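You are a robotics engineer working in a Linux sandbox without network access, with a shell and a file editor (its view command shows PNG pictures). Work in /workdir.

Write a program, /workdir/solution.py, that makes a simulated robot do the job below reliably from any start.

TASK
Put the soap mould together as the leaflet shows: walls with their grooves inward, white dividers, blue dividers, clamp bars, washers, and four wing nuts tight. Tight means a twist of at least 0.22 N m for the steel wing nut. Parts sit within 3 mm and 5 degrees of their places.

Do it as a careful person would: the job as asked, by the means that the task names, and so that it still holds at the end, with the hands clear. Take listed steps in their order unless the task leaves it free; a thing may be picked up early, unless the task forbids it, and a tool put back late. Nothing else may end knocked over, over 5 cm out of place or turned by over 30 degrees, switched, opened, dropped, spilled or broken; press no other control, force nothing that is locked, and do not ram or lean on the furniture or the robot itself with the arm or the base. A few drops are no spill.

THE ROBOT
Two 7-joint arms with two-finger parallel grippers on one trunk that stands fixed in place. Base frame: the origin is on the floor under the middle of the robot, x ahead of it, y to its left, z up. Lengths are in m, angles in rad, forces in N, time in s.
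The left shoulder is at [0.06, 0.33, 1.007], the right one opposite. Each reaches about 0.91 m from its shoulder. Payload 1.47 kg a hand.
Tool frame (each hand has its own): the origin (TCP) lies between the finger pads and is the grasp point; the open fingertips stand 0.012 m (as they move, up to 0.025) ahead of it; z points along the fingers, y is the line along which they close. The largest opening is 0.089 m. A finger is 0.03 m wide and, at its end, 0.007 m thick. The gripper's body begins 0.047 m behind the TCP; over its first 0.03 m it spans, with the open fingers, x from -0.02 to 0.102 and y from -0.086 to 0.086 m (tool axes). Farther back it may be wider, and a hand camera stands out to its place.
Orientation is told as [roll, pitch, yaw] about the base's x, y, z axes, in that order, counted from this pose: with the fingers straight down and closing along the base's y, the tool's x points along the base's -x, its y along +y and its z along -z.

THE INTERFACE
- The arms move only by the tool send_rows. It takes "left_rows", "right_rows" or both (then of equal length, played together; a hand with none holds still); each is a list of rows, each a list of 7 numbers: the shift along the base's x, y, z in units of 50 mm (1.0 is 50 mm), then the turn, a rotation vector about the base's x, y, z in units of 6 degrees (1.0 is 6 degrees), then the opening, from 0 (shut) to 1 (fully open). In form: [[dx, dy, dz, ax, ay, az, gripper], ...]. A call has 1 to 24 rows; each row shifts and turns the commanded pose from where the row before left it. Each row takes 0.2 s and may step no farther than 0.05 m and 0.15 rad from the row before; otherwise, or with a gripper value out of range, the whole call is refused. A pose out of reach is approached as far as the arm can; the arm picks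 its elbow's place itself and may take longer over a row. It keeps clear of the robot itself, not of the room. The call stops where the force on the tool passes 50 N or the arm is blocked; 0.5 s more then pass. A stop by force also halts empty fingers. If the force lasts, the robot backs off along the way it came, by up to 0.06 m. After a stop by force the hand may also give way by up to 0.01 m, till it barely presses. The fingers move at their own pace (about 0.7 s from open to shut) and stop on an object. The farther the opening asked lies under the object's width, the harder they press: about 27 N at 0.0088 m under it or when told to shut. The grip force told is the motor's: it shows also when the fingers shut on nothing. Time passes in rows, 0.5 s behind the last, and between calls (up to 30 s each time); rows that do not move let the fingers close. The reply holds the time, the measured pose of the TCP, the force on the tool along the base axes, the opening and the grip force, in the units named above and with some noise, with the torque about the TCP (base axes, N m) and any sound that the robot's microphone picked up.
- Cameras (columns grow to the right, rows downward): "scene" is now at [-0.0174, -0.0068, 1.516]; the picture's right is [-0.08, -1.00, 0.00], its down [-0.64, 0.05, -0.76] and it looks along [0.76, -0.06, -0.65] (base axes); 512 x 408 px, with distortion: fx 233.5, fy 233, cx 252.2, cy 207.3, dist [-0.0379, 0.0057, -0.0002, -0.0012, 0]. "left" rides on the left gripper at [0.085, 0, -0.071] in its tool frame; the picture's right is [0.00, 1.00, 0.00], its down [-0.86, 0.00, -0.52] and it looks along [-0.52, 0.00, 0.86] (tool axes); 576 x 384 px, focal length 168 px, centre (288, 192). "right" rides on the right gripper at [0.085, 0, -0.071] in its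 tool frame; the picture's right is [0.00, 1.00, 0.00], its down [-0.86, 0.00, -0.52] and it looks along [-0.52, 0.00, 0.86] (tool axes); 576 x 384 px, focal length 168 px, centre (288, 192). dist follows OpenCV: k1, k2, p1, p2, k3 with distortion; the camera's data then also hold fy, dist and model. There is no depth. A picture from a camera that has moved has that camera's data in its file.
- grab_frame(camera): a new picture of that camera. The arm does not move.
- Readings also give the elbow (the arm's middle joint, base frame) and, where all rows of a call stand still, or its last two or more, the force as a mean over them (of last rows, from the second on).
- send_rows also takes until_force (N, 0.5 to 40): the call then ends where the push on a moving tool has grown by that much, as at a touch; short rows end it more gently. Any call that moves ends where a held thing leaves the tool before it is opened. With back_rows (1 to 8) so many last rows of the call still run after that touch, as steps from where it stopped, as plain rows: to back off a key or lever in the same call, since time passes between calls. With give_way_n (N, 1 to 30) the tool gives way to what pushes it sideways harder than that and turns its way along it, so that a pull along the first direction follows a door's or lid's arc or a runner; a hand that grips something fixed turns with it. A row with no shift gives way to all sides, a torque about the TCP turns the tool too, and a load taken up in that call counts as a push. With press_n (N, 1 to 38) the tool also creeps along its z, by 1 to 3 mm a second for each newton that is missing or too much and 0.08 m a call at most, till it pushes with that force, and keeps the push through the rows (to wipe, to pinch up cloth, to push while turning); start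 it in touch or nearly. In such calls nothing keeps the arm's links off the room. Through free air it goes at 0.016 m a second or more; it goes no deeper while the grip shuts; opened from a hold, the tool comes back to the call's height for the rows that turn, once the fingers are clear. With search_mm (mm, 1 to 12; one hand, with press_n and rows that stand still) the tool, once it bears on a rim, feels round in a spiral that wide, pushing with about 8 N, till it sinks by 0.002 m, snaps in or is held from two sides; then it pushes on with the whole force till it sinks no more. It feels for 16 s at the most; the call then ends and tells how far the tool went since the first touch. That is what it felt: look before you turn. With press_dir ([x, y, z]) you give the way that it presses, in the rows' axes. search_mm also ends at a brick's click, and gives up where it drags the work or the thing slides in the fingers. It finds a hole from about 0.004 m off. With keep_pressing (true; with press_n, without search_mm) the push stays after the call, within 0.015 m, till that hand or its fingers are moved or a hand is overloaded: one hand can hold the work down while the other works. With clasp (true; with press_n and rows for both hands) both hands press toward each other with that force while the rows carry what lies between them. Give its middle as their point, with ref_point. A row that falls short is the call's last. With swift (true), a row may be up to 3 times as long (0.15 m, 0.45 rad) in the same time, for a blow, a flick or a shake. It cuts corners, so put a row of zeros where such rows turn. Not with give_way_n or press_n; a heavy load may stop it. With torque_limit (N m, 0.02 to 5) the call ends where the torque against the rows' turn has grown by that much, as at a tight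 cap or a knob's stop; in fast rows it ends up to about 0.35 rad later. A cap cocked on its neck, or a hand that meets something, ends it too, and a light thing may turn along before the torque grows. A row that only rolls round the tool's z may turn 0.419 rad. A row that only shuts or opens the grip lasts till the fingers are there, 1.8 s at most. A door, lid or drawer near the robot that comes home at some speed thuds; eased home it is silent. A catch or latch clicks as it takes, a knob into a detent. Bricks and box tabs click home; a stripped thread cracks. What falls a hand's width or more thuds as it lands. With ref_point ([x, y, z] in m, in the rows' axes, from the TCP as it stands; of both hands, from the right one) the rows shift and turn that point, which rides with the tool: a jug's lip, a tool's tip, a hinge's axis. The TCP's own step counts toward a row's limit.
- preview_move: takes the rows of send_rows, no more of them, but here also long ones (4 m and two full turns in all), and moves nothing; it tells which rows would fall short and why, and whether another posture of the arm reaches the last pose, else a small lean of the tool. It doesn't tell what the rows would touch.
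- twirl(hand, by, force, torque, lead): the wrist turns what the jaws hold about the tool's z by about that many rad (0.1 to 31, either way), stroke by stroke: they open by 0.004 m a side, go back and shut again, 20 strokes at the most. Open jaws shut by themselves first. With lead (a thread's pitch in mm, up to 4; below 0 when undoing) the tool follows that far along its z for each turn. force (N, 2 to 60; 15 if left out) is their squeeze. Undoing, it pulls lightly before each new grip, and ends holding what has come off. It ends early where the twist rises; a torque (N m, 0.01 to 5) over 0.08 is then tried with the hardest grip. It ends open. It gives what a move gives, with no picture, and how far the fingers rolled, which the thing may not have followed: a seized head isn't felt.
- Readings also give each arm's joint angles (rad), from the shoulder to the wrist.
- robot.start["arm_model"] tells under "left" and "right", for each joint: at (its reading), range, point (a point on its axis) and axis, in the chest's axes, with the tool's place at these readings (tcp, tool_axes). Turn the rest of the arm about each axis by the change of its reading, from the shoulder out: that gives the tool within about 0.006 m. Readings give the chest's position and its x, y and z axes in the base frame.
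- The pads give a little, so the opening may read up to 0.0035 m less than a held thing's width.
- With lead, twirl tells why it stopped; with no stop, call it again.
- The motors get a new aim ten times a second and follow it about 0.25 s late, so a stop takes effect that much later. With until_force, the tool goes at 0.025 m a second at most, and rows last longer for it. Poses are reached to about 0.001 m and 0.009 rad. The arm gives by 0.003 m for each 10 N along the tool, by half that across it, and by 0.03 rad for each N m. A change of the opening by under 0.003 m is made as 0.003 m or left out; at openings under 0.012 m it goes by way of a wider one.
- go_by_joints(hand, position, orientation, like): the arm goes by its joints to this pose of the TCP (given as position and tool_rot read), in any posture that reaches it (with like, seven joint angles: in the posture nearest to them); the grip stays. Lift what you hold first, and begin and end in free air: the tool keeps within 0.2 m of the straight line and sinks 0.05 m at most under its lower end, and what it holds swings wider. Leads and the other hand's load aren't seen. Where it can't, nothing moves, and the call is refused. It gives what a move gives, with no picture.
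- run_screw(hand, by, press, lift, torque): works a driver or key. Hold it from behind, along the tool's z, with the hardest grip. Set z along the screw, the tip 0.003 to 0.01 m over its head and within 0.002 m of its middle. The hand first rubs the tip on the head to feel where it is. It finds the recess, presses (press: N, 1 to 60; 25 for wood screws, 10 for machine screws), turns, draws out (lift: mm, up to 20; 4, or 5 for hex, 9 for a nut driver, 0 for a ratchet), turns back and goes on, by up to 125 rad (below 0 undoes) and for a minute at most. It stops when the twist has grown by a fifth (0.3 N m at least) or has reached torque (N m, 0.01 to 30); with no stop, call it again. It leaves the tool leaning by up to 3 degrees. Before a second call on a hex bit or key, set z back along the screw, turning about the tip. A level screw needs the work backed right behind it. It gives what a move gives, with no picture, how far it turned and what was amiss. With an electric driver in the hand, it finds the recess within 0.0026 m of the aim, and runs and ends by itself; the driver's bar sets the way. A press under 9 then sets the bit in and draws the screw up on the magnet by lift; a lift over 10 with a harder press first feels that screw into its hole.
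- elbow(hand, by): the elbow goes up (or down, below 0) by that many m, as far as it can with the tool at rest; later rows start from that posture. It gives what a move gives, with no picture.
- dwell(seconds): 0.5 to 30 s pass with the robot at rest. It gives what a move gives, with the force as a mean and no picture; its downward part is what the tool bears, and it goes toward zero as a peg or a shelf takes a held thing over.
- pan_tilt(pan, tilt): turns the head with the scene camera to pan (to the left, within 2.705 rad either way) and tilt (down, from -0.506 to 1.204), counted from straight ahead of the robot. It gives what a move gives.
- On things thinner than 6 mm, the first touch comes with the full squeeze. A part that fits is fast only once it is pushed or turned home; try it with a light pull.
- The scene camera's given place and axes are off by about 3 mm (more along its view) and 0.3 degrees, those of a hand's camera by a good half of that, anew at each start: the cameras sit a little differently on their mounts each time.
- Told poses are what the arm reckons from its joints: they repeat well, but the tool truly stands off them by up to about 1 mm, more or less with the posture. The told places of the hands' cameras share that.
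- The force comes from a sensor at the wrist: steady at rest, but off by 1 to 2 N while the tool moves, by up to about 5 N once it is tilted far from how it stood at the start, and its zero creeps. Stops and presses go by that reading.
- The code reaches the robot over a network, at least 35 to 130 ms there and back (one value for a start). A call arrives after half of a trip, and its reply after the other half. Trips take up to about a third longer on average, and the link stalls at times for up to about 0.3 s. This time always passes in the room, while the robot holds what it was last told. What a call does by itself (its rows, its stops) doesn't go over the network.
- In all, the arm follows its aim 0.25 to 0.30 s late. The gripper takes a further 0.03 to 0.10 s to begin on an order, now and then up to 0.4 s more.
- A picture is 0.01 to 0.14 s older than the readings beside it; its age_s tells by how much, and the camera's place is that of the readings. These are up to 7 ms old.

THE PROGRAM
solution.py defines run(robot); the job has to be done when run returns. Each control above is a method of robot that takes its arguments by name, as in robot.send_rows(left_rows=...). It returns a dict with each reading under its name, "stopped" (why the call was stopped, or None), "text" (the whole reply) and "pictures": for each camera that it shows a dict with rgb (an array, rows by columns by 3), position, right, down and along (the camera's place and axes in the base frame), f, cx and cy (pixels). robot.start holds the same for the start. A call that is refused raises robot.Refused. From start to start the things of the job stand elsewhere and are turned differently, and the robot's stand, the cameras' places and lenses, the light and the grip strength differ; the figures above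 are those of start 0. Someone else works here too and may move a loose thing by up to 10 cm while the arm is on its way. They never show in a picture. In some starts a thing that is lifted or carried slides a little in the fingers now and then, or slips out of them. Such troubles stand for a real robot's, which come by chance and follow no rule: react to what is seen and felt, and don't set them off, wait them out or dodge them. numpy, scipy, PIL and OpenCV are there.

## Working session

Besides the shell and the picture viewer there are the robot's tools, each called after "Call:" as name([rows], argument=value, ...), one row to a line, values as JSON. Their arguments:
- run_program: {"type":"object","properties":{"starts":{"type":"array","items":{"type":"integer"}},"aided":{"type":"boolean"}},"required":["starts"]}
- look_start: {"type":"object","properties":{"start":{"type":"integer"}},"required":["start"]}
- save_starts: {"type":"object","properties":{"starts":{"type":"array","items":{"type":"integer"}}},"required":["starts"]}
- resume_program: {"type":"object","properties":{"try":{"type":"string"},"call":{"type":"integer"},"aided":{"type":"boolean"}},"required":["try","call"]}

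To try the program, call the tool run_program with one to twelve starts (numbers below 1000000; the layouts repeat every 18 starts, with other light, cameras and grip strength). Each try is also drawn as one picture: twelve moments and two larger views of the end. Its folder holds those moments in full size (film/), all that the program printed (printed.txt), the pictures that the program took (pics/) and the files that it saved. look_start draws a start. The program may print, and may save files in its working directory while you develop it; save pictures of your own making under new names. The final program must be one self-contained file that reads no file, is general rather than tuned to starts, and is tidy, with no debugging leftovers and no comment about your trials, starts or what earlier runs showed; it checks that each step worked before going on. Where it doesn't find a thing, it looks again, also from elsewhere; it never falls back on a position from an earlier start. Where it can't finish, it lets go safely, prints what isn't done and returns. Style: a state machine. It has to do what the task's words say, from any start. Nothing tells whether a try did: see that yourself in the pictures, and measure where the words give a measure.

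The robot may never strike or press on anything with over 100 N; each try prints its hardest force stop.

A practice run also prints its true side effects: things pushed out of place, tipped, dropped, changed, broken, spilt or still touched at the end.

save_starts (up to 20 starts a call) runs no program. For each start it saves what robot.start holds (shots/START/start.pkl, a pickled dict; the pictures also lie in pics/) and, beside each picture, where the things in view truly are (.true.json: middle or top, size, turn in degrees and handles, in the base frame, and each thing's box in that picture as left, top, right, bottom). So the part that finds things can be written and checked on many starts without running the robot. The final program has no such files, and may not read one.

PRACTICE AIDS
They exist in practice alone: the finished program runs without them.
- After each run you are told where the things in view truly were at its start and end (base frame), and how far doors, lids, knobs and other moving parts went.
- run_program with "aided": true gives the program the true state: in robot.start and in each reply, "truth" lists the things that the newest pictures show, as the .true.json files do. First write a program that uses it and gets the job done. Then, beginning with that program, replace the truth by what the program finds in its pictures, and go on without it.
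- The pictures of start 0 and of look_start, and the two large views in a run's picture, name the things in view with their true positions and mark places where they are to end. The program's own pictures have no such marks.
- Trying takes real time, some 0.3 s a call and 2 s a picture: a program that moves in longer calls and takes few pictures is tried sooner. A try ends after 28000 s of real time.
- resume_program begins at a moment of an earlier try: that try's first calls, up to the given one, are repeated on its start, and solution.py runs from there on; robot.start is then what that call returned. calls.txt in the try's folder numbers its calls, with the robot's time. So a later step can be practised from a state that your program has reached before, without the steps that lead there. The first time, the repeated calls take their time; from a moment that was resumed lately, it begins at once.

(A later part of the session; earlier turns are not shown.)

```bash
cd /workdir && sed -n 380,740p src/70_job.py
```

```text
            self.plan, self.place = self.plan_parking(self.part, hands, grips(self.part.shape)), None
            self.setbacks += 1
        return self.pick

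    def plan_for(self, part, place, hands, ways):
        lift = place.entry - place.poses[0][2, 3] + (0.012 if part.shape.small else SAG)
        targets = [self.base @ pose for pose in place.poses]
        return plan_move(hands, ways, part, targets, self.solids(without=part), lift)

    def take(self, plan):
        """Shut a hand on the chosen part, after a look at it from above and one from close by."""
        part, hand, grip, depth = self.part, plan.hand, plan.grip, HOLDS[self.part.shape][1]
        note("pick", part.shape.name, show(part.pose), hand.side, "grip", brief(grip), "to", show(plan.target), round(plan.cost, 1), plan.opening)  #DEV
        hand.opening = plan.width + 3 * FINGER_ROOM
        above = hand.within_reach(raised(part.pose @ grip, depth + 0.05))
        hand.travel(above, max(HAND_HEIGHT, above[2, 3]))
        view = hand.look()
        self.sight_part(part.pose, view)
        hand.opening = plan.opening
        hand.trim(raised(part.pose @ grip, depth + 8 * MM), 0.008)
        self.sight_part(part.pose, hand.look(), view)
        if hand.trim(part.pose @ grip, 0.005, until_force=5):
            raise Trouble(f"the fingers met something at the {part.shape.name}")
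        self.shut(plan)
        centred = hand.pose @ inverse(grip)
        along = apply(inverse(centred), part.pose[:3, 3])[0]
        part.pose = flat(*centred[:2, 3], part.pose[2, 3], heading(centred)) @ flat(along, 0, 0)
        self.held = inverse(hand.pose) @ part.pose

    def shut(self, plan):
        plan.hand.grip(0.0)
        note("  gripped", round(plan.hand.width, 4), brief(inverse(self.part.pose @ plan.grip) @ plan.hand.pose), plan.hand.force)  #DEV
        if not plan.hand.holds(plan.width):
            raise Trouble(f"the fingers did not get the {self.part.shape.name}")
        self.hand, self.plan, self.held = plan.hand, plan, inverse(plan.hand.pose) @ self.part.pose

    def lift(self, by):
        hand, self.refuge = self.hand, self.part.pose
        low = raised(hand.aim, 0.02)
        if follow({hand: hand.path(low, 0.005, spin=0.0) + hand.path(hand.within_reach(raised(hand.aim, by)), 0.015, spin=0.0, start=low)}):
            raise Trouble(f"the {self.part.shape.name} did not come up")

    def pick(self):
        self.use(self.plan.hand)
        self.take(self.plan)
        self.loose.remove(self.part)
        self.lift(LIFT)
        return self.insert if self.place else self.set_aside

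    def carry(self, pose):
        """Bring the held part to a pose in free air."""
        goal = pose @ inverse(self.held)
        self.hand.travel(goal, FREE_AIR + goal[2, 3] - pose[2, 3], 0.03)
        self.feel_held()

    def feel_held(self):
        if not self.hand.holds(self.plan.width):
            raise Trouble(f"the {self.part.shape.name} slipped out of the fingers")

    def let_go(self):
        self.hand.grip(self.plan.opening)
        self.part.pose, self.held = self.hand.pose @ self.held, None
        self.hand.rise()
        self.hand.opening = 0.06

    def set_down(self, pose):
        hand = self.hand
        self.carry(raised(pose, 0.045))
        stopped = hand.trim(raised(pose, -4 * MM) @ inverse(self.held), 0.004, until_force=9)
        note("  set down", stopped, brief(inverse(pose) @ hand.pose @ self.held), hand.force)  #DEV
        self.let_go()

    def set_aside(self):
        self.set_down(self.plan.target)
        self.sight_part(self.plan.target, self.hand.look())
        self.loose.append(self.part)
        self.part = None
        return self.survey if self.setbacks else self.clear_way

    def true_place(self, nominal):
        """A place's pose, moved to suit the grooves as the walls really stand."""
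        wall = {SHORT_WALL: LONG_WALL, WHITE_DIVIDER: SHORT_WALL, BLUE_DIVIDER: LONG_WALL}.get(self.place.shape)
        if not wall:
            return nominal
        ends = []
        for end in apply(nominal, [(side * self.place.shape.size[0] / 2, 0, 0) for side in (-1, 1)]):
            mate = min((place for place in self.places if place.shape is wall), key=lambda place: np.linalg.norm(place.seat[:3, 3] - end))
            ends.append(apply(mate.seat @ inverse(mate.poses[0]), end))
        span = ends[1] - ends[0]
        return flat(*(ends[0] + span / 2), np.arctan2(span[1], span[0]))

    def insert(self):
        """Line the held part up over its place."""
        hand, part, place = self.hand, self.part, self.place
        if part.shape is NUT:
            nominal = min(place.poses, key=lambda pose: abs(hand.wrist_angle(self.base @ pose @ inverse(self.held)) - 305 * DEG))
        else:
            nominal = min(place.poses, key=lambda pose: abs(wrap(heading(self.base @ pose) - heading(self.plan.target))))
        self.carry(raised(self.base @ nominal, place.entry - nominal[2, 3] + (0.012 if part.shape.small else SAG)))
        self.sight_mould([hand.look()], [(part.shape, hand.pose @ self.held)])
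        self.target, self.tries = self.true_place(nominal), 0
        return self.start_thread if part.shape is NUT else self.lower

    def touch_down(self, height, step, force):
        """Lower the held part toward a height over its place; after a miss, a little to one side. Returns the height reached."""
        hand, place = self.hand, self.base @ self.target
        if self.tries == len(FEEL_AROUND):
            raise Trouble(f"the {self.place.name} does not go in")
        goal = place @ flat(*FEEL_AROUND[self.tries], height) @ inverse(self.held)
        if self.tries:
            hand.shift(5 * MM * UP)
        hand.move(frame((*goal[:2, 3], hand.aim[2, 3]), goal[:3, :3]))
        note("  hover", brief(inverse(place) @ hand.pose @ self.held), hand.force)  #DEV
        stopped = hand.trim(goal, step, until_force=force)
        note("  down", stopped, brief(inverse(place) @ hand.pose @ self.held), hand.force)  #DEV
        self.tries += 1
        self.feel_held()
        return (hand.pose @ self.held)[2, 3] - place[2, 3]

    def lower(self):
        """Lower the part in. It is home if it stops well under the rims that it could have landed on."""
        if self.touch_down(-2.5 * MM, 0.003, 7) > min(0.023, 0.62 * (self.place.entry - self.target[2, 3])):
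            return self.lower
        self.hand.look()  #DEV
        self.let_go()
        return self.check

    def check(self):
        """See from two sides that the part sits in its place."""
        x, y, _ = apply(self.base, 0.6 * self.target[:3, 3])
        views = [self.hand.look_from(overhead(x + 0.02 + aside, y + aside, 0.99, 15 * DEG)) for aside in (-0.035, 0.035)]
        self.sight_mould(views, [(self.place.shape, self.base @ self.target)])
        if not self.is_seated(views, self.place, self.target):
            raise Trouble(f"the {self.place.name} does not sit right")
        for place in self.places:       # the parts shift in their play as others go in
            if place.seat is not None and not place.shape.small and place is not self.place:
                self.is_seated(views, place, place.seat)
        self.target, self.setbacks = None, 0
        return self.choose

    # ----- states: a wing nut

    def start_thread(self):
        """Set the nut on its stud, turn it under a light push, and try it with a light pull."""
        hand, place = self.hand, self.place
        height = self.touch_down(4 * MM, 0.0015, 3)
        if 9.7 * MM < height < 11.8 * MM and self.tries < 4:     # it stands on the stud's end
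            return self.start_thread
        hand.spin(90 * DEG - hand.wrist_angle(hand.aim), 0.3, press_n=4)
        before = hand.position[2]
        note("  turned", brief(inverse(self.base @ self.target) @ hand.pose @ self.held), hand.force)  #DEV
        hand.shift(8 * MM * UP, 0.001, until_force=7)
        note("  pulled", brief(inverse(self.base @ self.target) @ hand.pose @ self.held), hand.force)  #DEV
        hand.take_up_creep()
        if hand.position[2] - before > 2.5 * MM:
            return self.start_thread
        hand.grip(CLEAR_OF_WINGS)
        self.held, place.seat, place.hand = None, self.target, hand
        hand.take_up_creep()
        hand.trim(tool(apply(self.base @ self.target, (FINGERTIP + 3.5 * MM) * UP), tool_yaw(hand.aim)), 0.003)
        return self.turn_nut

    def return_to_nut(self):
        place, hand = self.place, self.use(self.place.hand)
        hand.opening = CLEAR_OF_WINGS
        self.sight_mould([hand.look_from(raised(self.base @ place.hold, 0.035))])
        if hand.trim(self.base @ place.hold, 0.005, until_force=5):
            raise Trouble(f"the fingers met something at the {place.name}")
        self.target = place.seat
        return self.tighten if place.tightenings else self.turn_nut

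    def grip_nut(self):
        """Shut the jaws on the nut's hub, after turning back half a turn if the wrist nears its end."""
        hand, place = self.hand, self.place
        if hand.wrist_angle(hand.aim) < 125 * DEG:
            if hand.opening < CLEAR_OF_WINGS:
                hand.grip(CLEAR_OF_WINGS)
            hand.spin(np.pi, 0.4)
        if hand.opening:
            hand.grip(0.0)
        if not hand.holds(HOLDS[NUT][0]):
            raise Trouble(f"the fingers did not get the {place.name}")

    def twist_nut(self, angle, swing, **stops):
        hand, place = self.hand, self.place
        before = hand.wrist_angle(hand.pose)
        stopped = hand.spin(-angle, swing, **stops)
        place.turned += before - hand.wrist_angle(hand.pose)
        place.hold = inverse(self.base) @ hand.aim
        return stopped

    def turn_nut(self):
        """Run the nut down by one stroke."""
        if self.place.turned > 12 * 2 * np.pi:
            raise Trouble(f"the {self.place.name} does not tighten")
        self.grip_nut()
        seated = self.twist_nut(self.hand.wrist_angle(self.hand.aim) - 90 * DEG, 0.14, torque_limit=0.16)
        return self.tighten if seated else self.turn_nut

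    def tighten(self):
        """Turn the nut on in small steps until the twist that it takes is well over the one asked."""
        hand, place = self.hand, self.place
        self.grip_nut()
        while hand.wrist_angle(hand.aim) > 60 * DEG:
            self.twist_nut(3 * DEG, 0.02)
            note("   twist", place.name, hand.reading("ft_torque")[2], round(place.turned / DEG), round(hand.width, 4))  #DEV
            if hand.twist_holds(TIGHT):
                if place.turned < 4 * 2 * np.pi:
                    raise Trouble(f"the {place.name} jams before it is down")
                place.tightenings += 1
                hand.grip(CLEAR_OF_WINGS)
                hand.rise(0.04)
                self.target, self.setbacks = None, 0
                return self.choose
        return self.turn_nut

    # ----- states: a part that has fallen

    def surroundings(self):
        return self.solids() + [(LINER, self.base)]

    def seek_fallen(self):
        """Find the part, however it lies, in the survey's pictures and then from close by."""
        part, solids, colour = self.part, self.surroundings(), self.part.shape.colours[0]
        clues = [Clues(view, colour, solids) for view in self.views]
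        last = flat(*part.pose[:2, 3], TABLE + 0.04, heading(part.pose))
        _, centre = locate(clues, part.shape, solids, unexplained(clues, last) + [last], 3)
        hand = self.use(self.left if centre[1, 3] > 0 else self.right)
        hand.opening = FULL_OPENING
        views = [hand.look_from(overhead(centre[0, 3] + x, centre[1, 3] + y, 1.0))
                 for x, y in ((-0.09, -0.06), (0.01, -0.1), (0.07, 0), (0.01, 0.1), (-0.09, 0.06))]
        score, centre = locate([Clues(view, colour, solids) for view in views], part.shape, solids, [centre], 6)
        note("fallen", part.shape.name, round(score, 2), show(centre), centre[:3, 2])  #DEV
        fallen_note(self, views, centre)  #DEV
        if score < 0.4:
            raise Trouble(f"one {part.shape.name} is not to be seen")
        part.pose, self.place = resting(part.shape, centre), None
        self.plan = plan_rescue(hand, part, solids, ROOMY)
        self.setbacks += 1
        return self.lift_fallen if self.plan and not self.fumbled else self.drag

    def drag(self):
        """Draw the part into the open, under the tips of the shut fingers."""
        hand, way, self.fumbled = self.hand, plan_drag(self.hand, self.part, self.surroundings()), False
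        if not way:
            self.plan = self.plan or plan_rescue(hand, self.part, self.surroundings(), CRAMPED)
            if not self.plan:
                raise Trouble(f"the {self.part.shape.name} lies where it can't be taken")
            return self.lift_fallen
        pose, shift = way
        note("drag", show(pose), shift * 1000)  #DEV
        hand.opening = 0.0
        hand.travel(hand.within_reach(raised(pose, HAND_HEIGHT - pose[2, 3])), HAND_HEIGHT)
        if not hand.trim(raised(pose, 0.03), 0.005, until_force=3):
            hand.trim(raised(pose, -8 * MM), 0.002, until_force=3)
        note("  touched", brief(inverse(pose) @ hand.pose))  #DEV
        if hand.position[2] > pose[2, 3] + 0.015:
            raise Trouble(f"the fingers met something over the {self.part.shape.name}")
        hand.shift(shift * (1, 1, 0), 0.004, press_n=4, press_dir=[0, 0, -1], until_force=15)
        hand.take_up_creep()
        self.part.pose = frame(shift) @ self.part.pose
        hand.rise()
        return self.recover

    def lift_fallen(self):
        """Take the part as it lies. The fingers feel for what it lies on, and back off by as much as they grow in shutting."""
        part, plan, hand = self.part, self.plan, self.hand
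        pose, hand.opening, self.fumbled = part.pose @ plan.grip, plan.opening, True
        note("rescue", show(part.pose), part.pose[:3, 2], "grip", brief(plan.grip), round(plan.cost), plan.width, round(plan.opening, 4))  #DEV
        before = pose @ frame((0, 0, -RUN_IN))
        hand.travel(hand.within_reach(raised(before, max(0.025, HAND_HEIGHT + 0.01 - before[2, 3]))), HAND_HEIGHT + 0.01)
        growth = fingertip(plan.width) - fingertip(plan.opening)
        if not hand.trim(before, 0.005, until_force=4):
            hand.trim(pose @ frame((0, 0, growth + 2.5 * MM)), 0.002, until_force=4)
        note("  reached", brief(inverse(pose) @ hand.pose))  #DEV
        if np.linalg.norm(hand.position - pose[:3, 3]) > 0.01:
            raise Trouble(f"the fingers met something at the fallen {part.shape.name}")
        hand.trim(hand.aim @ frame((0, 0, -growth - 0.3 * MM)), 0.002)
        self.shut(plan)
        self.lift(max(0.03, FREE_AIR - apply(part.pose, box_corners(*part.shape.boxes[0]))[:, 2].min()))
        self.feel_held()
        self.fumbled = False
        if plan.width != part.shape.size[1]:
            return self.hand_over
        onward, self.refuge = self.plan_onward(Part(part.shape, None), hand, [(0, inverse(self.held))])
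        plan.target, plan.opening = onward.target, onward.opening
        return self.insert if self.place else self.set_aside

    def plan_onward(self, part, hand, ways):
        """A plan for a rescued part, and a spot to park it. A divider does not stand by itself and goes straight to its place."""
        parking, place = self.plan_parking(part, [hand], ways), self.open_places()[0]
        plan = self.plan_for(part, place, [hand], ways) if part.shape in DIVIDERS else None
        self.place = place if plan else None
        return plan or parking, parking.target

    def hand_over(self):
        """Turn the part upright in the air, and let the other hand take it by its top edge."""
        part, giver, taker, grip = self.part, self.hand, self.other(self.hand), inverse(self.held)
        spot = np.array([0.56, -0.06 * giver.outward, 0.95])
        x, y, _ = spot - SHOULDER[giver.side]
        upright = flat(0, 0, 0, np.arctan2(y, x) - np.arctan2(grip[1, 2], grip[0, 2]))
        giver.travel(frame(spot, (upright @ rolled(-np.sign(grip[1, 2]) * np.pi / 2) @ grip)[:3, :3]), spot[2], 0.03)
        if giver.move(frame(spot, (upright @ grip)[:3, :3]), swing=0.1, spin=0.0):
            raise Trouble(f"the {part.shape.name} was not turned upright")
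        self.feel_held()
        pose = giver.pose @ self.held
        part.pose = flat(*pose[:3, 3], heading(pose))
        ways = [(cost, way) for cost, way in grips(part.shape) if way[2, 2] < -0.999 and abs(way[0, 3] - grip[0, 3]) > HANDS_APART]
        taker.untwist()
        plan, spot = self.plan_onward(part, taker, ways)
        self.take(plan)
        self.refuge = spot
        note("  forces", giver.force, taker.force)  #DEV
        giver.retreat()
        giver.stand_by()
        return self.insert if self.place else self.set_aside

    # ----- states: the end, and setbacks

    def push_back(self):
        """Slide the finished mould back to where its base stood."""
        if np.linalg.norm(self.base[:2, 3] - self.home[:2, 3]) < 0.025:
            return None
        stations, _, room = plan_way(self.home, [self.base], self.fixed_outlines(), [])
        note("way back", [show(pose) for pose in stations], round(room, 4))  #DEV
        self.slide(stations[-2::-1])
        return self.push_back

    def recover(self):
        """Lift the hands clear, put down what is still held and look at everything afresh."""
        if self.held is not None and not self.hand.holds(self.plan.width):
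            self.part.pose, self.held = self.hand.pose @ self.held, None
        for hand in self.hands:
            if self.held is None or hand is not self.hand:
                hand.retreat()
        if self.held is not None:
            self.target = None
            self.other(self.hand).stand_by()
            self.hand.point_down()
            self.set_down(self.refuge)
        return self.survey

    def finish(self):
        """Let go of anything held, take the hands away and tell what is not done."""
        if self.held is not None:
            with contextlib.suppress(Trouble):
                self.hand.point_down()
                self.hand.shift((TABLE - (self.hand.pose @ self.held)[2, 3]) * UP, 0.005, until_force=4)
        for hand in self.hands:
            with contextlib.suppress(Trouble):
                if hand.opening == 0 or hand.aim[2, 3] < HAND_HEIGHT:
                    hand.retreat()
                hand.stand_by()
        undone = [place.name for place in self.places if not place.done]
        print("Not done: " + ", ".join(undone) + "." if undone else "The mould is together and its four wing nuts are tight.")


def run(robot):
    Job(robot).run()
```

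```bash
cd /workdir && cat src/30_shapes.py src/40_view.py
```

```text
# --------------------------------------------------------------------------- the parts' shapes

TABLE = 0.74
BOARD_TOP = TABLE + 8 * MM      # the rack's floor and the boards that carry washers and nuts
BASE_HEIGHT, STUD_HEIGHT = 19.6 * MM, 99 * MM
STUDS = [(118, 80), (-118, 80), (118, -80), (-118, -80)]
RACK_SLOTS = range(-80, 81, 40)


def rectangle(length, width, middle=0.0, notches=(), depth=0.0):
    """Corners, anticlockwise; notches (place, width) are cut into the +y side."""
    left, right, side = middle - length / 2, middle + length / 2, width / 2
    corners = [(left, -side), (right, -side), (right, side)]
    for place, gap in sorted(notches, reverse=True):
        corners += [(place + gap / 2, side), (place + gap / 2, side - depth),
                    (place - gap / 2, side - depth), (place - gap / 2, side)]
    return corners + [(left, side)]


def outline(corners, z, tone=0):
    """Points on the rim of a level face, as rows (x, y, z, outward x, outward y, tone), in mm."""
    rows = []
    for start, end in zip(np.array(corners, float), np.roll(corners, -1, axis=0)):
        length = np.linalg.norm(end - start)
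        along = (end - start) / length
        margin = min(2.5, 0.4 * length)
        for distance in np.linspace(margin, length - margin, int(np.clip(length / 5, 3, 24))):
            rows.append([*(start + along * distance), z, along[1], -along[0], tone])
    return rows


def circle(x, y, z, diameter, hole=False, tone=0, angles=range(0, 360, 20)):
    side = -1 if hole else 1
    return [[x + c * diameter / 2, y + s * diameter / 2, z, side * c, side * s, tone]
            for c, s in ((np.cos(angle * DEG), np.sin(angle * DEG)) for angle in angles)]


class Shape:
    """A kind of part: its size, the rims of its upper faces and the boxes that it fills."""

    def __init__(self, name, size, rims, colours, boxes=None):
        self.name, self.size, self.colours = name, np.array(size) * MM, colours
        self.small = size[0] < 50
        rims = np.array(rims, float)
        self.points = rims[:, :3] * MM
        self.outward = np.pad(rims[:, 3:5], ((0, 0), (0, 1)))
        self.tones = rims[:, 5].astype(int)
        self.boxes = np.array(boxes or [((0, 0, size[2] / 2), size)], float) * MM


BASE = Shape("base", (296, 208, 18.6), outline(rectangle(296, 208), 18.6) + outline(rectangle(187.7, 139.4), 19, tone=1),
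             ("wood", "white"), [((0, 0, 9.3), (296, 208, 18.6))] + [((x, y, 58.5), (8, 8, 81)) for x, y in STUDS])
LINER = Shape("liner and studs", (187.7, 139.4, 19), outline(rectangle(187.7, 139.4), 19), ("white",),
              [((0, 0, 9.6), (187.7, 139.4, 19.2))] + [((x, y, 59), (8.4, 8.4, 81)) for x, y in STUDS])
LONG_WALL = Shape("long wall", (268, 20, 45),
                  outline(rectangle(268, 20.2, 0, [(100, 15.2), (48, 7.3), (0, 7.3), (-48, 7.3), (-100, 15.2)], 5), 45)
                  + circle(118, 0, 45, 10.4, hole=True) + circle(-118, 0, 45, 10.4, hole=True), ("wood",))
SHORT_WALL = Shape("short wall", (148, 12, 45), outline(rectangle(146.2, 12.3, 0, [(24, 7.2), (-24, 7.2)], 4), 45), ("wood",))
WHITE_DIVIDER = Shape("white divider", (194, 4, 55),
                      [row for length, middle in ((46.2, -74.3), (41.8, -24), (41.8, 24), (46.2, 74.3))
                       for row in outline(rectangle(length, 4.3, middle), 55)], ("white",))
BLUE_DIVIDER = Shape("blue divider", (148, 4, 55), outline(rectangle(148.2, 4.3), 55), ("blue",))
BAR = Shape("clamp bar", (196, 32, 14.5), outline(rectangle(196, 32), 14.5)
            + circle(80, 0, 14.5, 10.5, hole=True) + circle(-80, 0, 14.5, 10.5, hole=True), ("wood",))
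WASHER = Shape("washer", (22, 22, 9), [row for z in (0, 9) for row in circle(0, 0, z, 21.3, angles=range(0, 360, 10))], ("black",))
NUT = Shape("wing nut", (40, 16, 22), circle(0, 0, 10.6, 16.2, angles=[a + b for a in (0, 180) for b in range(30, 151, 10)])
            + circle(0, 0, 10.6, 7.4, hole=True), ("white",),
            [((0, 0, 5.3), (14, 14, 10.6)), ((15, 0, 13), (8, 1.5, 16)), ((-15, 0, 13), (8, 1.5, 16))])
BOARD = Shape("board", (110, 100, 8), outline(rectangle(110, 100), 8), ("wood",))
RACK = Shape("rack", (120, 196, 8), outline(rectangle(120, 196), 8), ("wood",),
             [((0, 0, 4), (120, 196, 8))] + [((x, y, 14), (15, 18, 12)) for x in (-50, 50) for y in RACK_SLOTS])
RACK_SLOT = Shape("rack slot", (124, 44, 12), outline(rectangle(124, 44), 0), ("wood",))  #DEV
DIVIDERS = WHITE_DIVIDER, BLUE_DIVIDER
HOLDERS = {BOARD: 2, RACK: 1}
WING_CRESTS = np.array([(end * x, 0, z) for x, z in ((10, 16), (12, 19), (14, 21), (16, 22), (18, 21)) for end in (1, -1)]) * MM


# --------------------------------------------------------------------------- pictures

# One finger's outline in the hand camera, (pixels from the middle column, row), for four openings.
FINGER_OUTLINES = {
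    0.000: [(0, 209), (10, 209), (23, 229), (37, 268), (78, 306), (142, 323), (160, 384), (0, 384), (0, 290), (0, 235)],
    0.040: [(33, 209), (44, 209), (57, 229), (84, 268), (130, 304), (188, 330), (228, 384), (38, 384), (34, 290), (28, 235)],
    0.062: [(48, 213), (61, 213), (73, 230), (102, 268), (150, 302), (195, 333), (252, 384), (75, 384), (55, 296), (44, 240)],
    0.089: [(75, 221), (87, 221), (97, 232), (124, 268), (170, 300), (218, 335), (262, 384), (110, 384), (88, 312), (66, 251)]}
HAND_OUTLINE = [(0, 316), (115, 316), (170, 340), (225, 384), (0, 384)]


def hand_mask(opening, shape, margin=5):
    outlines = np.array(list(FINGER_OUTLINES.values()), float)
    finger = np.apply_along_axis(lambda values: np.interp(opening, list(FINGER_OUTLINES), values), 0, outlines)
    mask = np.zeros(shape, np.uint8)
    for corners, side in itertools.product((finger, np.array(HAND_OUTLINE)), (1, -1)):
        cv2.fillPoly(mask, [np.int32(corners * (side, 1) + (shape[1] / 2, 0))], 1)
    return cv2.dilate(mask, np.ones((2 * margin + 1,) * 2, np.uint8)) > 0


def white_point(picture):
    """The camera's brightness and colour cast, as the hand's white shell shows them."""
    return np.median(picture["rgb"][345:380, 230:350], axis=(0, 1)) / 165


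class View:
    """A picture of a hand camera, with the camera's place."""

    def __init__(self, picture, opening, side, correction, white):
        self.side, self.white = side, np.float32(white)
        self.image = cv2.GaussianBlur(np.asarray(picture["rgb"], np.float32), (0, 0), 0.5)
        axes = np.array([picture["right"], picture["down"], picture["along"]]).T
        self.told = frame(picture["position"], Rotation.from_matrix(axes).as_matrix())
        self.pose = self.told @ correction
        self.focal, self.centre = picture["f"], np.array([picture["cx"], picture["cy"]]) - 0.5
        self.clear = np.float32(~hand_mask(opening, self.image.shape[:2]))
        self.clear[:2], self.clear[-2:], self.clear[:, :2], self.clear[:, -2:] = 0, 0, 0, 0

    def project(self, points):
        local = apply(inverse(self.pose), points)
        return local[..., :2] / np.maximum(local[..., 2:], 1e-4) * self.focal + self.centre

    def sample(self, pixels, image=None):
        """The image's values at a table of pixels."""
        pixels = np.clip(pixels, -9, 9999).astype(np.float32)
        return cv2.remap(self.image if image is None else image, pixels[..., 0], pixels[..., 1], cv2.INTER_LINEAR)

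    def likeness(self, pixels, colour):
        """How well pixels of this picture agree with a colour's name, from 0 to 1."""
        balanced = np.minimum(pixels / self.white, 255 / self.white.max()) + 4
        red, green, blue = np.moveaxis(balanced, -1, 0)
        most = balanced.max(axis=-1)

        def ramp(value, none, full):
            return np.clip((value - none) / (full - none), 0, 1)

        if colour == "wood":
            return ramp(red / green, 0.93, 0.98) * ramp(red / blue, 1.15, 1.33) * ramp(most, 20, 40)
        if colour == "green":
            return ramp(green / red, 1.09, 1.17) * ramp(green / blue, 0.83, 0.91)
        if colour == "blue":
            return ramp(blue / red, 1.22, 1.9) * ramp(blue / green, 1.08, 1.4)
        if colour == "black":
            return ramp(green, 130, 95)
        return ramp(red / blue, 1.42, 1.22) * ramp(red / blue, 0.64, 0.73) * ramp(green / red, 1.27, 1.17) * ramp(most, 32, 68)

    def sees(self, points, solids):
        """Which points lie neither behind the hand nor behind one of the (shape, pose) solids."""
        seen = self.sample(self.project(points)[None], self.clear)[0] > 0.99
        for shape, pose in solids:
            into = inverse(pose)
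            ends = apply(into, points)
            rays = apply(into, self.pose[:3, 3]) - ends
            rays /= np.linalg.norm(rays, axis=1, keepdims=True)
            rays[np.abs(rays) < 1e-9] = 1e-9
            for middle, size in shape.boxes:
                reach = size / 2 + (1.0 * MM, 1.0 * MM, 0.0)
                near, far = (middle - reach - ends) / rays, (middle + reach - ends) / rays
                enter, leave = np.minimum(near, far).max(axis=1), np.maximum(near, far).min(axis=1)
                seen &= (leave < enter) | (leave < 2 * MM)
        return seen


# --------------------------------------------------------------------------- fitting a shape to edges

PROFILE_STEP = 0.25
GOOD_FIT = 0.5
RESTING = np.array([4 * MM, 4 * MM, 0, 0, 0, 3 * DEG])      # how far a pose may be off, in the part's own axes


def nudge(change):
    return frame(change[:3], turn(change[3:]))


class Rim:
    """A shape's visible rim points in one view, and the edge strength across the rim at each."""

    def __init__(self, view, shape, pose, solids, reach):
        if shape is WASHER:     # so dark that only its silhouette shows: the top's far half and the foot's near half
            facing = np.sum(shape.outward * (apply(inverse(pose), view.pose[:3, 3]) - shape.points), axis=1) > 0
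            shown = facing == (shape.points[:, 2] == 0)
        else:
            shown, solids = True, [*solids, (shape, pose)]
        self.index = np.flatnonzero(shown & view.sees(apply(pose, shape.points), solids))
        points, outward = shape.points[self.index], shape.outward[self.index]
        self.offsets = np.arange(-reach, reach + 0.01, PROFILE_STEP)
        self.strength, self.slope, self.hue = np.zeros((0, len(self.offsets))), np.zeros((0, 6)), np.zeros(0)
        if not len(points):
            return

        def moved(by):
            return (view.project(apply(pose, points + 1e-5 * by)) - self.pixels) / 1e-5

        self.pixels = view.project(apply(pose, points))
        normal = moved(np.cross(UP, outward))[:, ::-1] * (1, -1)
        normal *= np.sign(np.sum(normal * moved(outward), axis=1, keepdims=True)) / np.linalg.norm(normal, axis=1, keepdims=True)
        gradient = np.stack([np.sum(normal * moved(axis), axis=1) for axis in np.eye(3)], axis=1)
        self.normal, self.slope = normal, np.hstack([gradient, np.cross(points, gradient)])

        def colours(offsets):
            return view.sample(self.pixels[:, None] + offsets[None, :, None] * normal[:, None])

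        own = view.sample(view.project(apply(pose, points - 2 * MM * outward))[None])[0]
        self.hue = np.zeros(len(own))
        tones, stretches = shape.tones[self.index], np.rint(points[:, 0] / 0.06) * (shape in DIVIDERS)      # these glare in places
        for tone, stretch in set(zip(tones, stretches)):
            group = (tones == tone) & (stretches == stretch)
            self.hue[group] = view.likeness(own[group], shape.colours[tone])
            own[group] = 0 if shape is WASHER else np.median(own[group], axis=0)
        inner = np.linalg.norm(colours(self.offsets - 1.5) - own[:, None], axis=2)
        outer = np.linalg.norm(colours(self.offsets + 1.5) - own[:, None], axis=2)
        self.contrast = np.linalg.norm(colours(self.offsets + 0.6) - colours(self.offsets - 0.6), axis=2)
        leaves_face = np.clip(0.5 + (outer - inner) / (outer + inner + 10), 0, 1)
        self.strength = leaves_face * self.contrast / (self.contrast + 15)

    def edges(self, spread):
        """Each point's offset to its likeliest edge, in pixels, and how sure that edge is."""
        if not len(self.strength):
            return np.zeros(0), np.zeros(0)
        before, here, after = self.contrast[:, :-2], self.contrast[:, 1:-1], self.contrast[:, 2:]
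        merit = ((here >= before) & (here > after)) * self.strength[:, 1:-1]
        best = np.argmax(merit * np.exp(-0.5 * (self.offsets[1:-1] / spread) ** 2), axis=1)
        pick = (np.arange(len(best)), best)
        bend = np.minimum(before[pick] + after[pick] - 2 * here[pick], -1e-6)
        fraction = np.clip(0.5 * (before[pick] - after[pick]) / bend, -0.5, 0.5)
        return self.offsets[best + 1] + fraction * PROFILE_STEP, merit[pick]


def best_shift(rims, slack):
    """Search the level shifts and turns within the slack for the one that meets most edges."""
    slope, strength = np.vstack([rim.slope for rim in rims]), np.vstack([rim.strength for rim in rims])
    steps = np.linspace(-1, 1, 11)
    trials = np.array([(x, y, 0, 0, 0, yaw) for x in steps for y in steps for yaw in steps])
    scores = -0.01 * np.sum(trials ** 2, axis=1)
    strength = np.pad(ndimage.gaussian_filter1d(strength, 2, axis=1), ((0, 0), (1, 1)))
    for direction in (slope[:, 0] ** 2 > slope[:, 1] ** 2, slope[:, 0] ** 2 <= slope[:, 1] ** 2):
        columns = np.rint((trials * slack) @ slope[direction].T / PROFILE_STEP).astype(int) + strength.shape[1] // 2
        found = strength[np.flatnonzero(direction), np.clip(columns, 0, strength.shape[1] - 1)]
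        scores += found.sum(axis=1) / (direction.sum() + 0.1 * len(slope) + 1)
    return trials[np.argmax(scores)] * slack


class Fit:
    """A shape's pose as its rims show it. quality: the share of the visible rim that lies on edges."""

    def __init__(self, views, shape, pose, solids=(), slack=RESTING, search=True):
        def look(reach):
            return [Rim(view, shape, pose, solids, reach) for view in views]

        guess, free = pose, slack > 0
        if search:
            pose = pose @ nudge(best_shift(look(10), slack))
        for spread in (2.0, 1.2, 0.8, 0.6, 0.6):
            self.rims = look(4)
            offsets, sureness = np.hstack([rim.edges(spread) for rim in self.rims])
            slope = np.vstack([rim.slope for rim in self.rims])[:, free]
            weights = sureness / (1 + (offsets / spread) ** 2) ** 2
            drift = np.r_[apply(inverse(guess), pose[:3, 3]), guess[:3, :3].T @ rotation_between(guess, pose)]
            information = slope.T @ (weights[:, None] * slope) + np.diag(slack[free] ** -2)
            change = np.zeros(6)
            change[free] = np.linalg.solve(information, slope.T @ (weights * offsets) - drift[free] / slack[free] ** 2)
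            pose = pose @ nudge(change)
        on_edge = (np.abs(offsets) < 0.9) & (sureness > 0.25) & (np.hstack([rim.hue for rim in self.rims]) > 0.05)
        index = np.hstack([rim.index for rim in self.rims])
        endwise = np.abs(shape.outward[index, 0]) > 0.7
        self.pose, self.count = pose, len(offsets)
        groups = [index >= 0] if shape.small else [endwise, ~endwise]
        self.shares = [on_edge[group].sum() / (group.sum() + 1) for group in groups]
        self.cover = len(np.unique(index)) / min(len(shape.points), 300)
        self.merit = np.mean(self.shares) * min(1.0, 0.5 + self.cover)
        self.good = self.merit > GOOD_FIT
        self.doubt = np.zeros(6)
        self.doubt[free] = np.sqrt(np.diag(np.linalg.inv(information)))
```

```bash
cd /workdir && cat src/50_find.py src/55_fallen.py; cat /tmp/d1.py; cat /tmp/d2.py
```

```text
# --------------------------------------------------------------------------- finding parts

def level_grid(low, high, z, cell):
    xs, ys = np.arange(low[0], high[0], cell), np.arange(low[1], high[1], cell)
    return np.stack([*np.meshgrid(xs, ys), np.full((len(ys), len(xs)), z)], axis=-1)


def level_maps(views, grid, colours):
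    """The views laid over one level: the edges (as doubled angles) and the likeness to each colour."""
    edges, likenesses, total = 0.0, 0.0, 0.0
    for view in views:
        pixels = view.project(grid)
        image = view.sample(pixels)
        weight = cv2.erode(view.sample(pixels, view.clear), np.ones((3, 3))) / np.sum((grid - view.pose[:3, 3]) ** 2, axis=-1)
        tensor = np.sum((cv2.Sobel(image, -1, 1, 0) + 1j * cv2.Sobel(image, -1, 0, 1)) ** 2, axis=-1)
        edges = edges + weight * tensor / (np.abs(tensor) + 90 ** 2)
        likenesses = likenesses + weight * np.array([view.likeness(image, colour) for colour in colours])
        total = total + weight
    return edges / (total + 1), likenesses / (total + 1)


def stamp_mean(image, offsets, weights):
    """At each cell, the weighted mean of the image at the given offsets from it."""
    cells = np.rint(offsets[:, :2]).astype(int)
    half = np.abs(cells).max(axis=0)
    kernel = np.zeros(2 * half[::-1] + 1, np.float32)
    np.add.at(kernel, (cells[:, 1] + half[1], cells[:, 0] + half[0]), weights / len(cells))
    return cv2.filter2D(np.float32(image), -1, kernel, borderType=cv2.BORDER_CONSTANT)


def candidates(views, shape, z, low, high, count):
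    """The likeliest poses of a shape that stands at height z with its middle between two corners."""
    reach = np.hypot(*shape.size[:2]) / 2
    cell = (2.5 if shape.size[0] * shape.size[1] > 0.005 else 1.5) * MM
    grid = level_grid(np.subtract(low, reach), np.add(high, reach), z + np.median(shape.points[:, 2]), cell)
    edges, likenesses = level_maps(views, grid, shape.colours)
    edges = ndimage.gaussian_filter(edges, 0.7)
    best, best_yaw = np.zeros(grid.shape[:2]), np.zeros(grid.shape[:2])
    for yaw in np.arange(0, np.pi, 2.3 * cell / reach if reach > 0.03 else np.pi / 3):
        points, outward = shape.points @ turn(UP * yaw).T, shape.outward @ turn(UP * yaw).T
        doubled = (outward[:, 0] + 1j * outward[:, 1]) ** 2
        score = stamp_mean(edges.real, points / cell, doubled.real) + stamp_mean(edges.imag, points / cell, doubled.imag)
        for tone, image in enumerate(likenesses):
            inside = (points - 2 * MM * outward)[shape.tones == tone]
            score *= stamp_mean(image, inside / cell, np.ones(len(inside)))
        best_yaw[score > best] = yaw
        best = np.maximum(best, score)
    best *= np.all((grid[..., :2] >= low) & (grid[..., :2] <= high), axis=-1)
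    peaks = np.argwhere((best == ndimage.maximum_filter(best, 9)) & (best > 0.04))
    peaks = sorted(map(tuple, peaks), key=lambda peak: -best[peak])[:count]
    return [flat(*grid[peak][:2], z, best_yaw[peak]) for peak in peaks]


def along_wings(views, pose):
    """A nut's pose, turned so that its x lies along the bright crests of the wings."""
    yaws = np.arange(-90, 90, 4) * DEG
    crests = np.array([apply(pose @ flat(0, 0, 0, yaw), WING_CRESTS) for yaw in yaws])
    shine = 0.0
    for view in views:
        pixels = view.project(crests)
        colours = view.sample(pixels)
        shine = shine + (view.likeness(colours, "white") * colours.min(axis=-1) * view.sample(pixels, view.clear)).sum(axis=1)
    return pose @ flat(0, 0, 0, yaws[np.argmax(ndimage.gaussian_filter1d(shine, 1.5, mode="wrap"))])


def corners(shape, pose, margin=0.0):
    return apply(pose, [(x, y, 0) for x, y in rectangle(*(shape.size[:2] + 2 * margin))])[:, :2]


def gap(first, second):
    """The distance between two convex outlines across the side that parts them best; below 0 if they overlap."""
    sides = np.vstack([np.roll(outline, -1, axis=0) - outline for outline in (first, second)])
    normals = sides[:, ::-1] * (1, -1) / np.linalg.norm(sides, axis=1, keepdims=True)
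    one, other = first @ normals.T, second @ normals.T
    return np.max(np.maximum(one.min(axis=0) - other.max(axis=0), other.min(axis=0) - one.max(axis=0)))


def find(views, shape, guesses, count, solids):
    """The best fits, up to count, of parts of this shape that stand free of the known solids."""
    fits = []
    for pose in guesses:
        ways = [along_wings(views, pose) if shape is NUT else pose]
        if shape in (LONG_WALL, SHORT_WALL):
            ways.append(pose @ flat(0, 0, 0, np.pi))
        fits += [Fit(views, shape, way, solids) for way in ways]
    found, overlap = [], min(3 * MM, shape.size[1] - 6 * MM)
    for fit in sorted(fits, key=lambda fit: -fit.merit):
        taken = [(shape, other.pose) for other in found] + [
            (other, pose) for other, pose in solids if 2 * MM - other.size[2] < pose[2, 3] - fit.pose[2, 3] < shape.size[2] - 2 * MM]
        if fit.merit > (0.15 if shape in HOLDERS else GOOD_FIT) and all(gap(corners(shape, fit.pose), corners(*solid)) > -overlap for solid in taken):
            found.append(fit)
    return found[:count]


def green_map(views, low, high, cell):
    """Where the bare table shows in at least one view."""
    grid = level_grid(low, high, TABLE, cell)
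    green = [view.likeness(view.sample(pixels), "green") * view.sample(pixels, view.clear)
             for view in views for pixels in [view.project(grid)]]
    return grid, np.max(green, axis=0) > 0.5


def calibrate(views, base):
    """The error in a camera's told place, from views of the base with the hand turned every way."""
    slack = np.array([0.01, 0.01, 1e-6, 1e-6, 1e-6, 0.05, 0.003, 0.003, 0.003, 0.004, 0.004, 0.004])
    error = np.zeros(6)
    for spread in (5, 4, 3, 2, 1.2, 0.8, 0.6, 0.6):
        information, pull, hits = np.diag(slack ** -2), np.r_[np.zeros(6), -error / slack[6:] ** 2], []
        for view in views:
            view.pose = view.told @ nudge(error)
            rim = Rim(view, BASE, base, [], max(4, 2 * spread))
            offsets, sureness = rim.edges(spread)
            seen_from = inverse(base) @ view.pose
            axes, place = seen_from[:3, :3], seen_from[:3, 3]
            transfer = np.block([[axes, np.cross(place, axes.T).T], [np.zeros((3, 3)), axes]])
            slope, weights = np.hstack([rim.slope, -rim.slope @ transfer]), sureness / (1 + (offsets / spread) ** 2) ** 2
            information += slope.T @ (weights[:, None] * slope)
            pull += slope.T @ (weights * offsets)
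            hits += list((np.abs(offsets) < 0.7) & (sureness > 0.25))
        change = np.linalg.solve(information, pull)
        base, error = base @ nudge(change[:6]), error + change[6:]
    return nudge(error), np.mean(hits)


# --------------------------------------------------------------------------- finding a part that has fallen

BEFORE_LEAFLET = (0.435, -0.74), (0.87, 0.64)
# The slots and grooves that tell a part's sides apart: their places, their lower and upper ends, and the faces that show them.
MARKS = {WHITE_DIVIDER: ((-48, 0, 48), (30, 54), (1, -1)), BLUE_DIVIDER: ((-24, 24), (1, 25), (1, -1)),
         LONG_WALL: ((-100, -48, 0, 48, 100), (3, 42), (1,)), SHORT_WALL: ((-24, 24), (3, 42), (1,)), BAR: ((), (0, 0), ())}


def rolled(angle):
    return frame((0, 0, 0), turn((angle, 0, 0)))


def middle(shape):
    return flat(0, 0, shape.size[2] / 2)


def box_corners(centre, size):
    return centre + size / 2 * np.array(list(itertools.product((1, -1), repeat=3)))


def box_faces(size, step):
    """Points all over a box about the origin, with their normals, each as long as its point's share of the area."""
    points, normals = [], []
    for axis, side in itertools.product(range(3), (1, -1)):
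        counts = np.where(np.arange(3) == axis, 1, np.ceil(size / step)).astype(int)
        face = (np.argwhere(np.ones(counts)) + 0.5) / counts - 0.5
        face[:, axis] = side / 2
        points += list(face * size)
        normals += [side * np.eye(3)[axis] * size.prod() / size[axis] / len(face)] * len(face)
    return np.array(points), np.array(normals)


def sketch(shape):
    """Points on a part's edges and marks, about its middle, as (point, direction, one face's normal, the other's)."""
    axes, lines = np.eye(3), []
    for along, one, other in itertools.product(range(3), (1, -1), (1, -1)):
        first, second = one * axes[along - 1], other * axes[along - 2]
        count = 10 if along == 0 else round(shape.size[along] / 0.011)
        lines += [(shape.size * (first / 2 + second / 2 + share * axes[along]), axes[along], first, second)
                  for share in np.linspace(-0.4, 0.4, count)]
    places, ends, faces = MARKS[shape]
    for x, z, side in itertools.product(places, np.linspace(*ends, 4), faces):
        lines.append(((x * MM, side * shape.size[1] / 2, z * MM - shape.size[2] / 2), UP, side * axes[1], side * axes[1]))
    return np.array(lines).transpose(1, 0, 2)


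class Clues:
    """What one view tells of a lost part: its colour where nothing known explains it (+1), other colours (-1), and new edges."""

    def __init__(self, view, colour, solids):
        self.view, eye = view, view.pose[:3, 3]
        rays = np.dstack([(np.indices(view.clear.shape)[::-1].transpose(1, 2, 0) - view.centre) / view.focal, np.ones(view.clear.shape)])
        rays = rays @ view.pose[:3, :3].T / np.linalg.norm(rays, axis=-1, keepdims=True)
        self.depth = np.float32((eye[2] - TABLE) / np.maximum(-rays[..., 2], 1e-3))
        ground = eye[:2] + rays[..., :2] * self.depth[..., None]
        known = np.all((ground > BEFORE_LEAFLET[0]) & (ground < BEFORE_LEAFLET[1]), axis=-1)
        alike, faces = np.uint8(~known), np.float32(known)
        boxes = [(shape, pose, *box) for shape, pose in solids for box in shape.boxes]
        for number, (shape, pose, centre, size) in enumerate(boxes, 1):
            tips = np.int32(np.clip(view.project(apply(pose, box_corners(centre, size))), 0, 999))
            region = np.s_[tips[:, 1].min():tips[:, 1].max() + 2, tips[:, 0].min():tips[:, 0].max() + 2]
            local = rays[region] @ pose[:3, :3] + 1e-9
            planes = (centre - np.sign(local) * size / 2 - apply(inverse(pose), eye)) / local
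            enter = planes.max(axis=-1)
            hit = (enter > 0) & (enter < np.minimum(self.depth[region], (planes + size / np.abs(local)).min(axis=-1)))
            self.depth[region][hit], alike[region][hit] = enter[hit], shape.colours[0] == colour
            faces[region][hit] = 3 * number + planes[hit].argmax(axis=-1)
        like, lit = view.likeness(view.image, colour), np.clip(view.image.max(axis=-1) / 25 - 1, 0, 1)
        self.colour = np.float32(view.clear * (like * (1 - cv2.dilate(alike, np.ones((5, 5)))) - (1 - like) * lit))
        image = cv2.GaussianBlur(view.image, (0, 0), 0.7)
        tensor = np.sum((cv2.Sobel(image, -1, 1, 0) + 1j * cv2.Sobel(image, -1, 0, 1)) ** 2, axis=-1)
        tensor *= view.clear * np.where(cv2.morphologyEx(faces, cv2.MORPH_GRADIENT, np.ones((4, 4))), 0.3, 1) / (np.abs(tensor) + 150 ** 2)
        self.edges = np.float32(np.dstack([tensor.real, tensor.imag]))

    def find(self, points):
        """Where points lie in the picture, and whether nothing known hides them."""
        pixels = self.view.project(points)
        return pixels, np.linalg.norm(points - self.view.pose[:3, 3], axis=-1) < self.view.sample(pixels, self.depth) + 4 * MM

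    def support(self, poses, faces, lines):
        """For each pose of a part's middle, how much of its colour it covers and how well its lines meet edges."""
        view = self.view
        eye = np.einsum("nij,ni->nj", poses[:, :3, :3], view.pose[:3, 3] - poses[:, :3, 3])[:, None]
        points, normals = faces
        pixels, unhidden = self.find(apply(poses, points))
        spread = np.maximum(np.sum((eye - points) * normals, axis=-1), 0) / np.linalg.norm(eye - points, axis=-1) ** 3
        covered = np.sum(unhidden * spread * view.sample(pixels, self.colour), axis=1)
        points, directions, one, other = lines
        pixels, unhidden = self.find(apply(poses, points))
        shown = np.maximum(np.sum((eye - points) * one, axis=-1), np.sum((eye - points) * other, axis=-1)) > 0
        run = (view.project(apply(poses, points + MM * directions)) - pixels) @ (1, 1j)
        met = -(view.sample(pixels, self.edges) @ (1, 1j) * np.conj(run) ** 2).real / (np.abs(run) ** 2 + 0.02)
        return covered, np.sum(unhidden * shown * met, axis=1) / shown.sum(axis=1)


def unexplained(clues, near):
    """Rough poses for the largest heaps of unexplained colour near a pose, with their x along the heap and that pose's way."""
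    cell = 7 * MM
    grid = np.array([level_grid(*BEFORE_LEAFLET, z, cell) for z in np.arange(TABLE + 2 * MM, TABLE + 0.095, cell)])
    rows, votes, total = np.vstack(grid), 0.0, 0.0
    for clue in clues:
        pixels, unhidden = clue.find(rows)
        weight = unhidden * clue.view.sample(pixels, clue.view.clear) / np.sum((rows - clue.view.pose[:3, 3]) ** 2, axis=-1) ** 2
        votes, total = votes + weight * clue.view.sample(pixels, clue.colour), total + weight
    labels, count = ndimage.label((votes > 0.3 * total + 60).reshape(grid.shape[:3]), np.ones((3, 3, 3)))
    heaps = [heap for label in range(1, count + 1) for heap in [grid[labels == label]] if len(heap) > 8]
    heaps.sort(key=lambda heap: np.linalg.norm(heap - near[:3, 3], axis=1).min() - 0.05 * np.log(len(heap)))
    poses = []
    for heap in heaps[:2]:
        spreads, (xs, ys) = np.linalg.eigh(np.cov(heap[:, :2].T))
        yaws = np.arctan2(ys[1], xs[1]) + np.arange(1 if spreads[1] > 0.03 ** 2 else 3) * np.pi / 3
        poses += [flat(*heap.mean(axis=0), heading(near) + wrap(yaw - heading(near), np.pi)) for yaw in yaws]
    return poses


def settle(clues, shape, solids, pose, spread):
    """Improve a pose of the part's middle by sampling around it ever more narrowly. Returns (score, pose)."""
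    clues = sorted(clues, key=lambda clue: np.linalg.norm(clue.view.pose[:3, 3] - pose[:3, 3]))[:5]
    nearness = np.array([np.sum((clue.view.pose[:3, 3] - pose[:3, 3]) ** 2) ** -1 for clue in clues])
    faces, lines, tips = box_faces(shape.size, np.array([14, 5, 5]) * MM), sketch(shape), box_corners(0, shape.size)
    area, core = shape.size[0] * shape.size[1:].max(), box_faces(shape.size - 3 * MM, np.array([30, 12, 12]) * MM)[0]
    solids = within(solids, pose[:3, 3], shape.size[0] / 2)
    scatter = np.diag(spread ** 2)
    for _ in range(18):
        changes = RANDOM.multivariate_normal(np.zeros(6), scatter, 150) * (np.arange(150) > 0)[:, None]
        poses = np.tile(np.eye(4), (len(changes), 1, 1))
        poses[:, :3, 3], poses[:, :3, :3] = changes[:, :3], turn(changes[:, 3:])
        poses = pose @ poses
        covered, met = np.transpose([clue.support(poses, faces, lines) for clue in clues], (1, 2, 0))
        sunk = np.maximum(TABLE - poses[:, 2, 3] - (poses[:, 2, :3] @ tips.T).min(axis=1), 0)
        clash = distances(apply(poses, core).reshape(-1, 3), solids).reshape(len(poses), -1) == 0
        scores = (covered.sum(axis=1) / area + met @ nearness) / nearness.sum() - 40 * sunk - 1.5 * clash.mean(axis=1)
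        best = changes[np.argsort(-scores)[:18]]
        pose, scatter = pose @ nudge(best.mean(axis=0)), 0.25 * scatter + 0.75 * np.cov(best.T) + 0.5 * np.outer(*[best.mean(axis=0)] * 2)
    return scores[0], pose


def locate(clues, shape, solids, guesses, rolls):
    """The best score and pose of the middle of a part that may lie any way, from rough poses, each tried at several rolls."""
    spread = np.array([15 * MM, 7 * MM, 7 * MM, 18 * DEG, 6 * DEG, 6 * DEG])
    tries = [settle(clues, shape, solids, guess @ rolled(roll), spread) for guess in guesses for roll in np.arange(rolls) * np.pi / rolls]
    note("   tries", [round(float(t[0]), 2) for t in tries])  #DEV
    _, pose = max(tries, key=lambda found: found[0])
    tries = [settle(clues, shape, solids, pose @ rolled(roll), spread / 5) for roll in (0, np.pi, 0, np.pi)]
    note("   ways", [round(float(t[0]), 2) for t in tries])  #DEV
    return max(tries, key=lambda found: found[0])


def lying(shape, centre, roll):
    """The pose of a part that rests on the table, rolled by a multiple of a right angle, under a pose of its middle."""
    height = np.abs(rolled(roll)[2, :3]) @ shape.size
    return flat(*centre[:2, 3], TABLE + height / 2, heading(centre)) @ rolled(roll) @ inverse(middle(shape))


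def resting(shape, centre):
    """A part's pose from that of its middle; set right on the table where it nearly lies so."""
    if shape.colours == ("wood",) and centre[2, 2] < -0.5:       # walls and bars are the same either way up
        centre = centre @ frame((0, 0, 0), turn((0, np.pi, 0)))
    pose = centre @ inverse(middle(shape))
    level = lying(shape, centre, np.round(np.arctan2(centre[2, 1], centre[2, 2]) / (np.pi / 2)) * np.pi / 2)
    tips = box_corners(middle(shape)[:3, 3], shape.size)
    return level if np.abs(apply(level, tips) - apply(pose, tips))[:, 2].max() < 3.5 * MM else pose
src=open('/tmp/l2.py').read(); exec(src[:src.index("if __name__")])
class L: readings=None
def hand(side):
    h=object.__new__(Hand); h.side=side; h.outward=1 if side=='left' else -1; return h
for a in sys.argv[1:]:
    run,*calls=a.split(':'); run=glob.glob('runs/'+run+'*')[0]
    for call,F in pickle.load(open(run+'/fallen.pkl','rb')).items():
        if calls and str(call) not in calls: continue
        shape=SS[F['shape']]; solids=[(SS[n],p) for n,p in F['solids']]; part=Part(shape,resting(shape,F['centre'])); h=hand(F['side'])
        t=time.time(); P=[plan_rescue(h,part,solids,m) for m in (ROOMY,CRAMPED)]; t1=time.time()-t; D=plan_drag(h,part,solids)
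        print(run[5:],call,shape.name,show(F['centre']),[p and (round(p.grip[0,3]*1000),p.width,round(p.opening,3)) for p in P],D and (show(D[0]),(D[1]*1000).round().tolist()),round(t1,1),round(time.time()-t-t1,1))
src=open('/tmp/l2.py').read(); exec(src[:src.index("if __name__")])
def hand(side):
    h=object.__new__(Hand); h.side=side; h.outward=1 if side=='left' else -1; return h
run=glob.glob('runs/032_start71*')[0]
F=pickle.load(open(run+'/fallen.pkl','rb'))[442]
shape=SS[F['shape']]; solids=[(SS[n],p) for n,p in F['solids']]; part=Part(shape,resting(shape,F['centre'])); h=hand(F['side'])
centre=part.pose@middle(shape); print(show(centre),F['side'],F['truth'])
for s,p in within(solids,centre[:3,3],0.12): print(s.name,show(p))
surface = box_faces(shape.size, np.array([10, 4, 4]) * MM)[0]
print('touching',np.sum(distances(apply(centre, surface), solids) < 0.5 * MM))
poses=touches(shape,centre); fingers=hand_points(0.0)
print(len(poses),sum(strain(h,p,0.03)<np.inf for p in poses),sum(distances(apply(p,fingers),solids).min()>2*MM for p in poses),sum(strain(h,p,0.03)<np.inf and distances(apply(p,fingers),solids).min()>2*MM for p in poses))
for d in (0.035,0.055,0.08):
  for b in range(0,16,2):
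    way=turn(UP*(heading(centre)+b*np.pi/8))[:,0]; end=frame(d*way)@part.pose
    print(d,way,round(distances(apply(end@middle(shape),surface),solids).min(),3),bool(plan_rescue(h,Part(shape,end),solids,ROOMY)))
```

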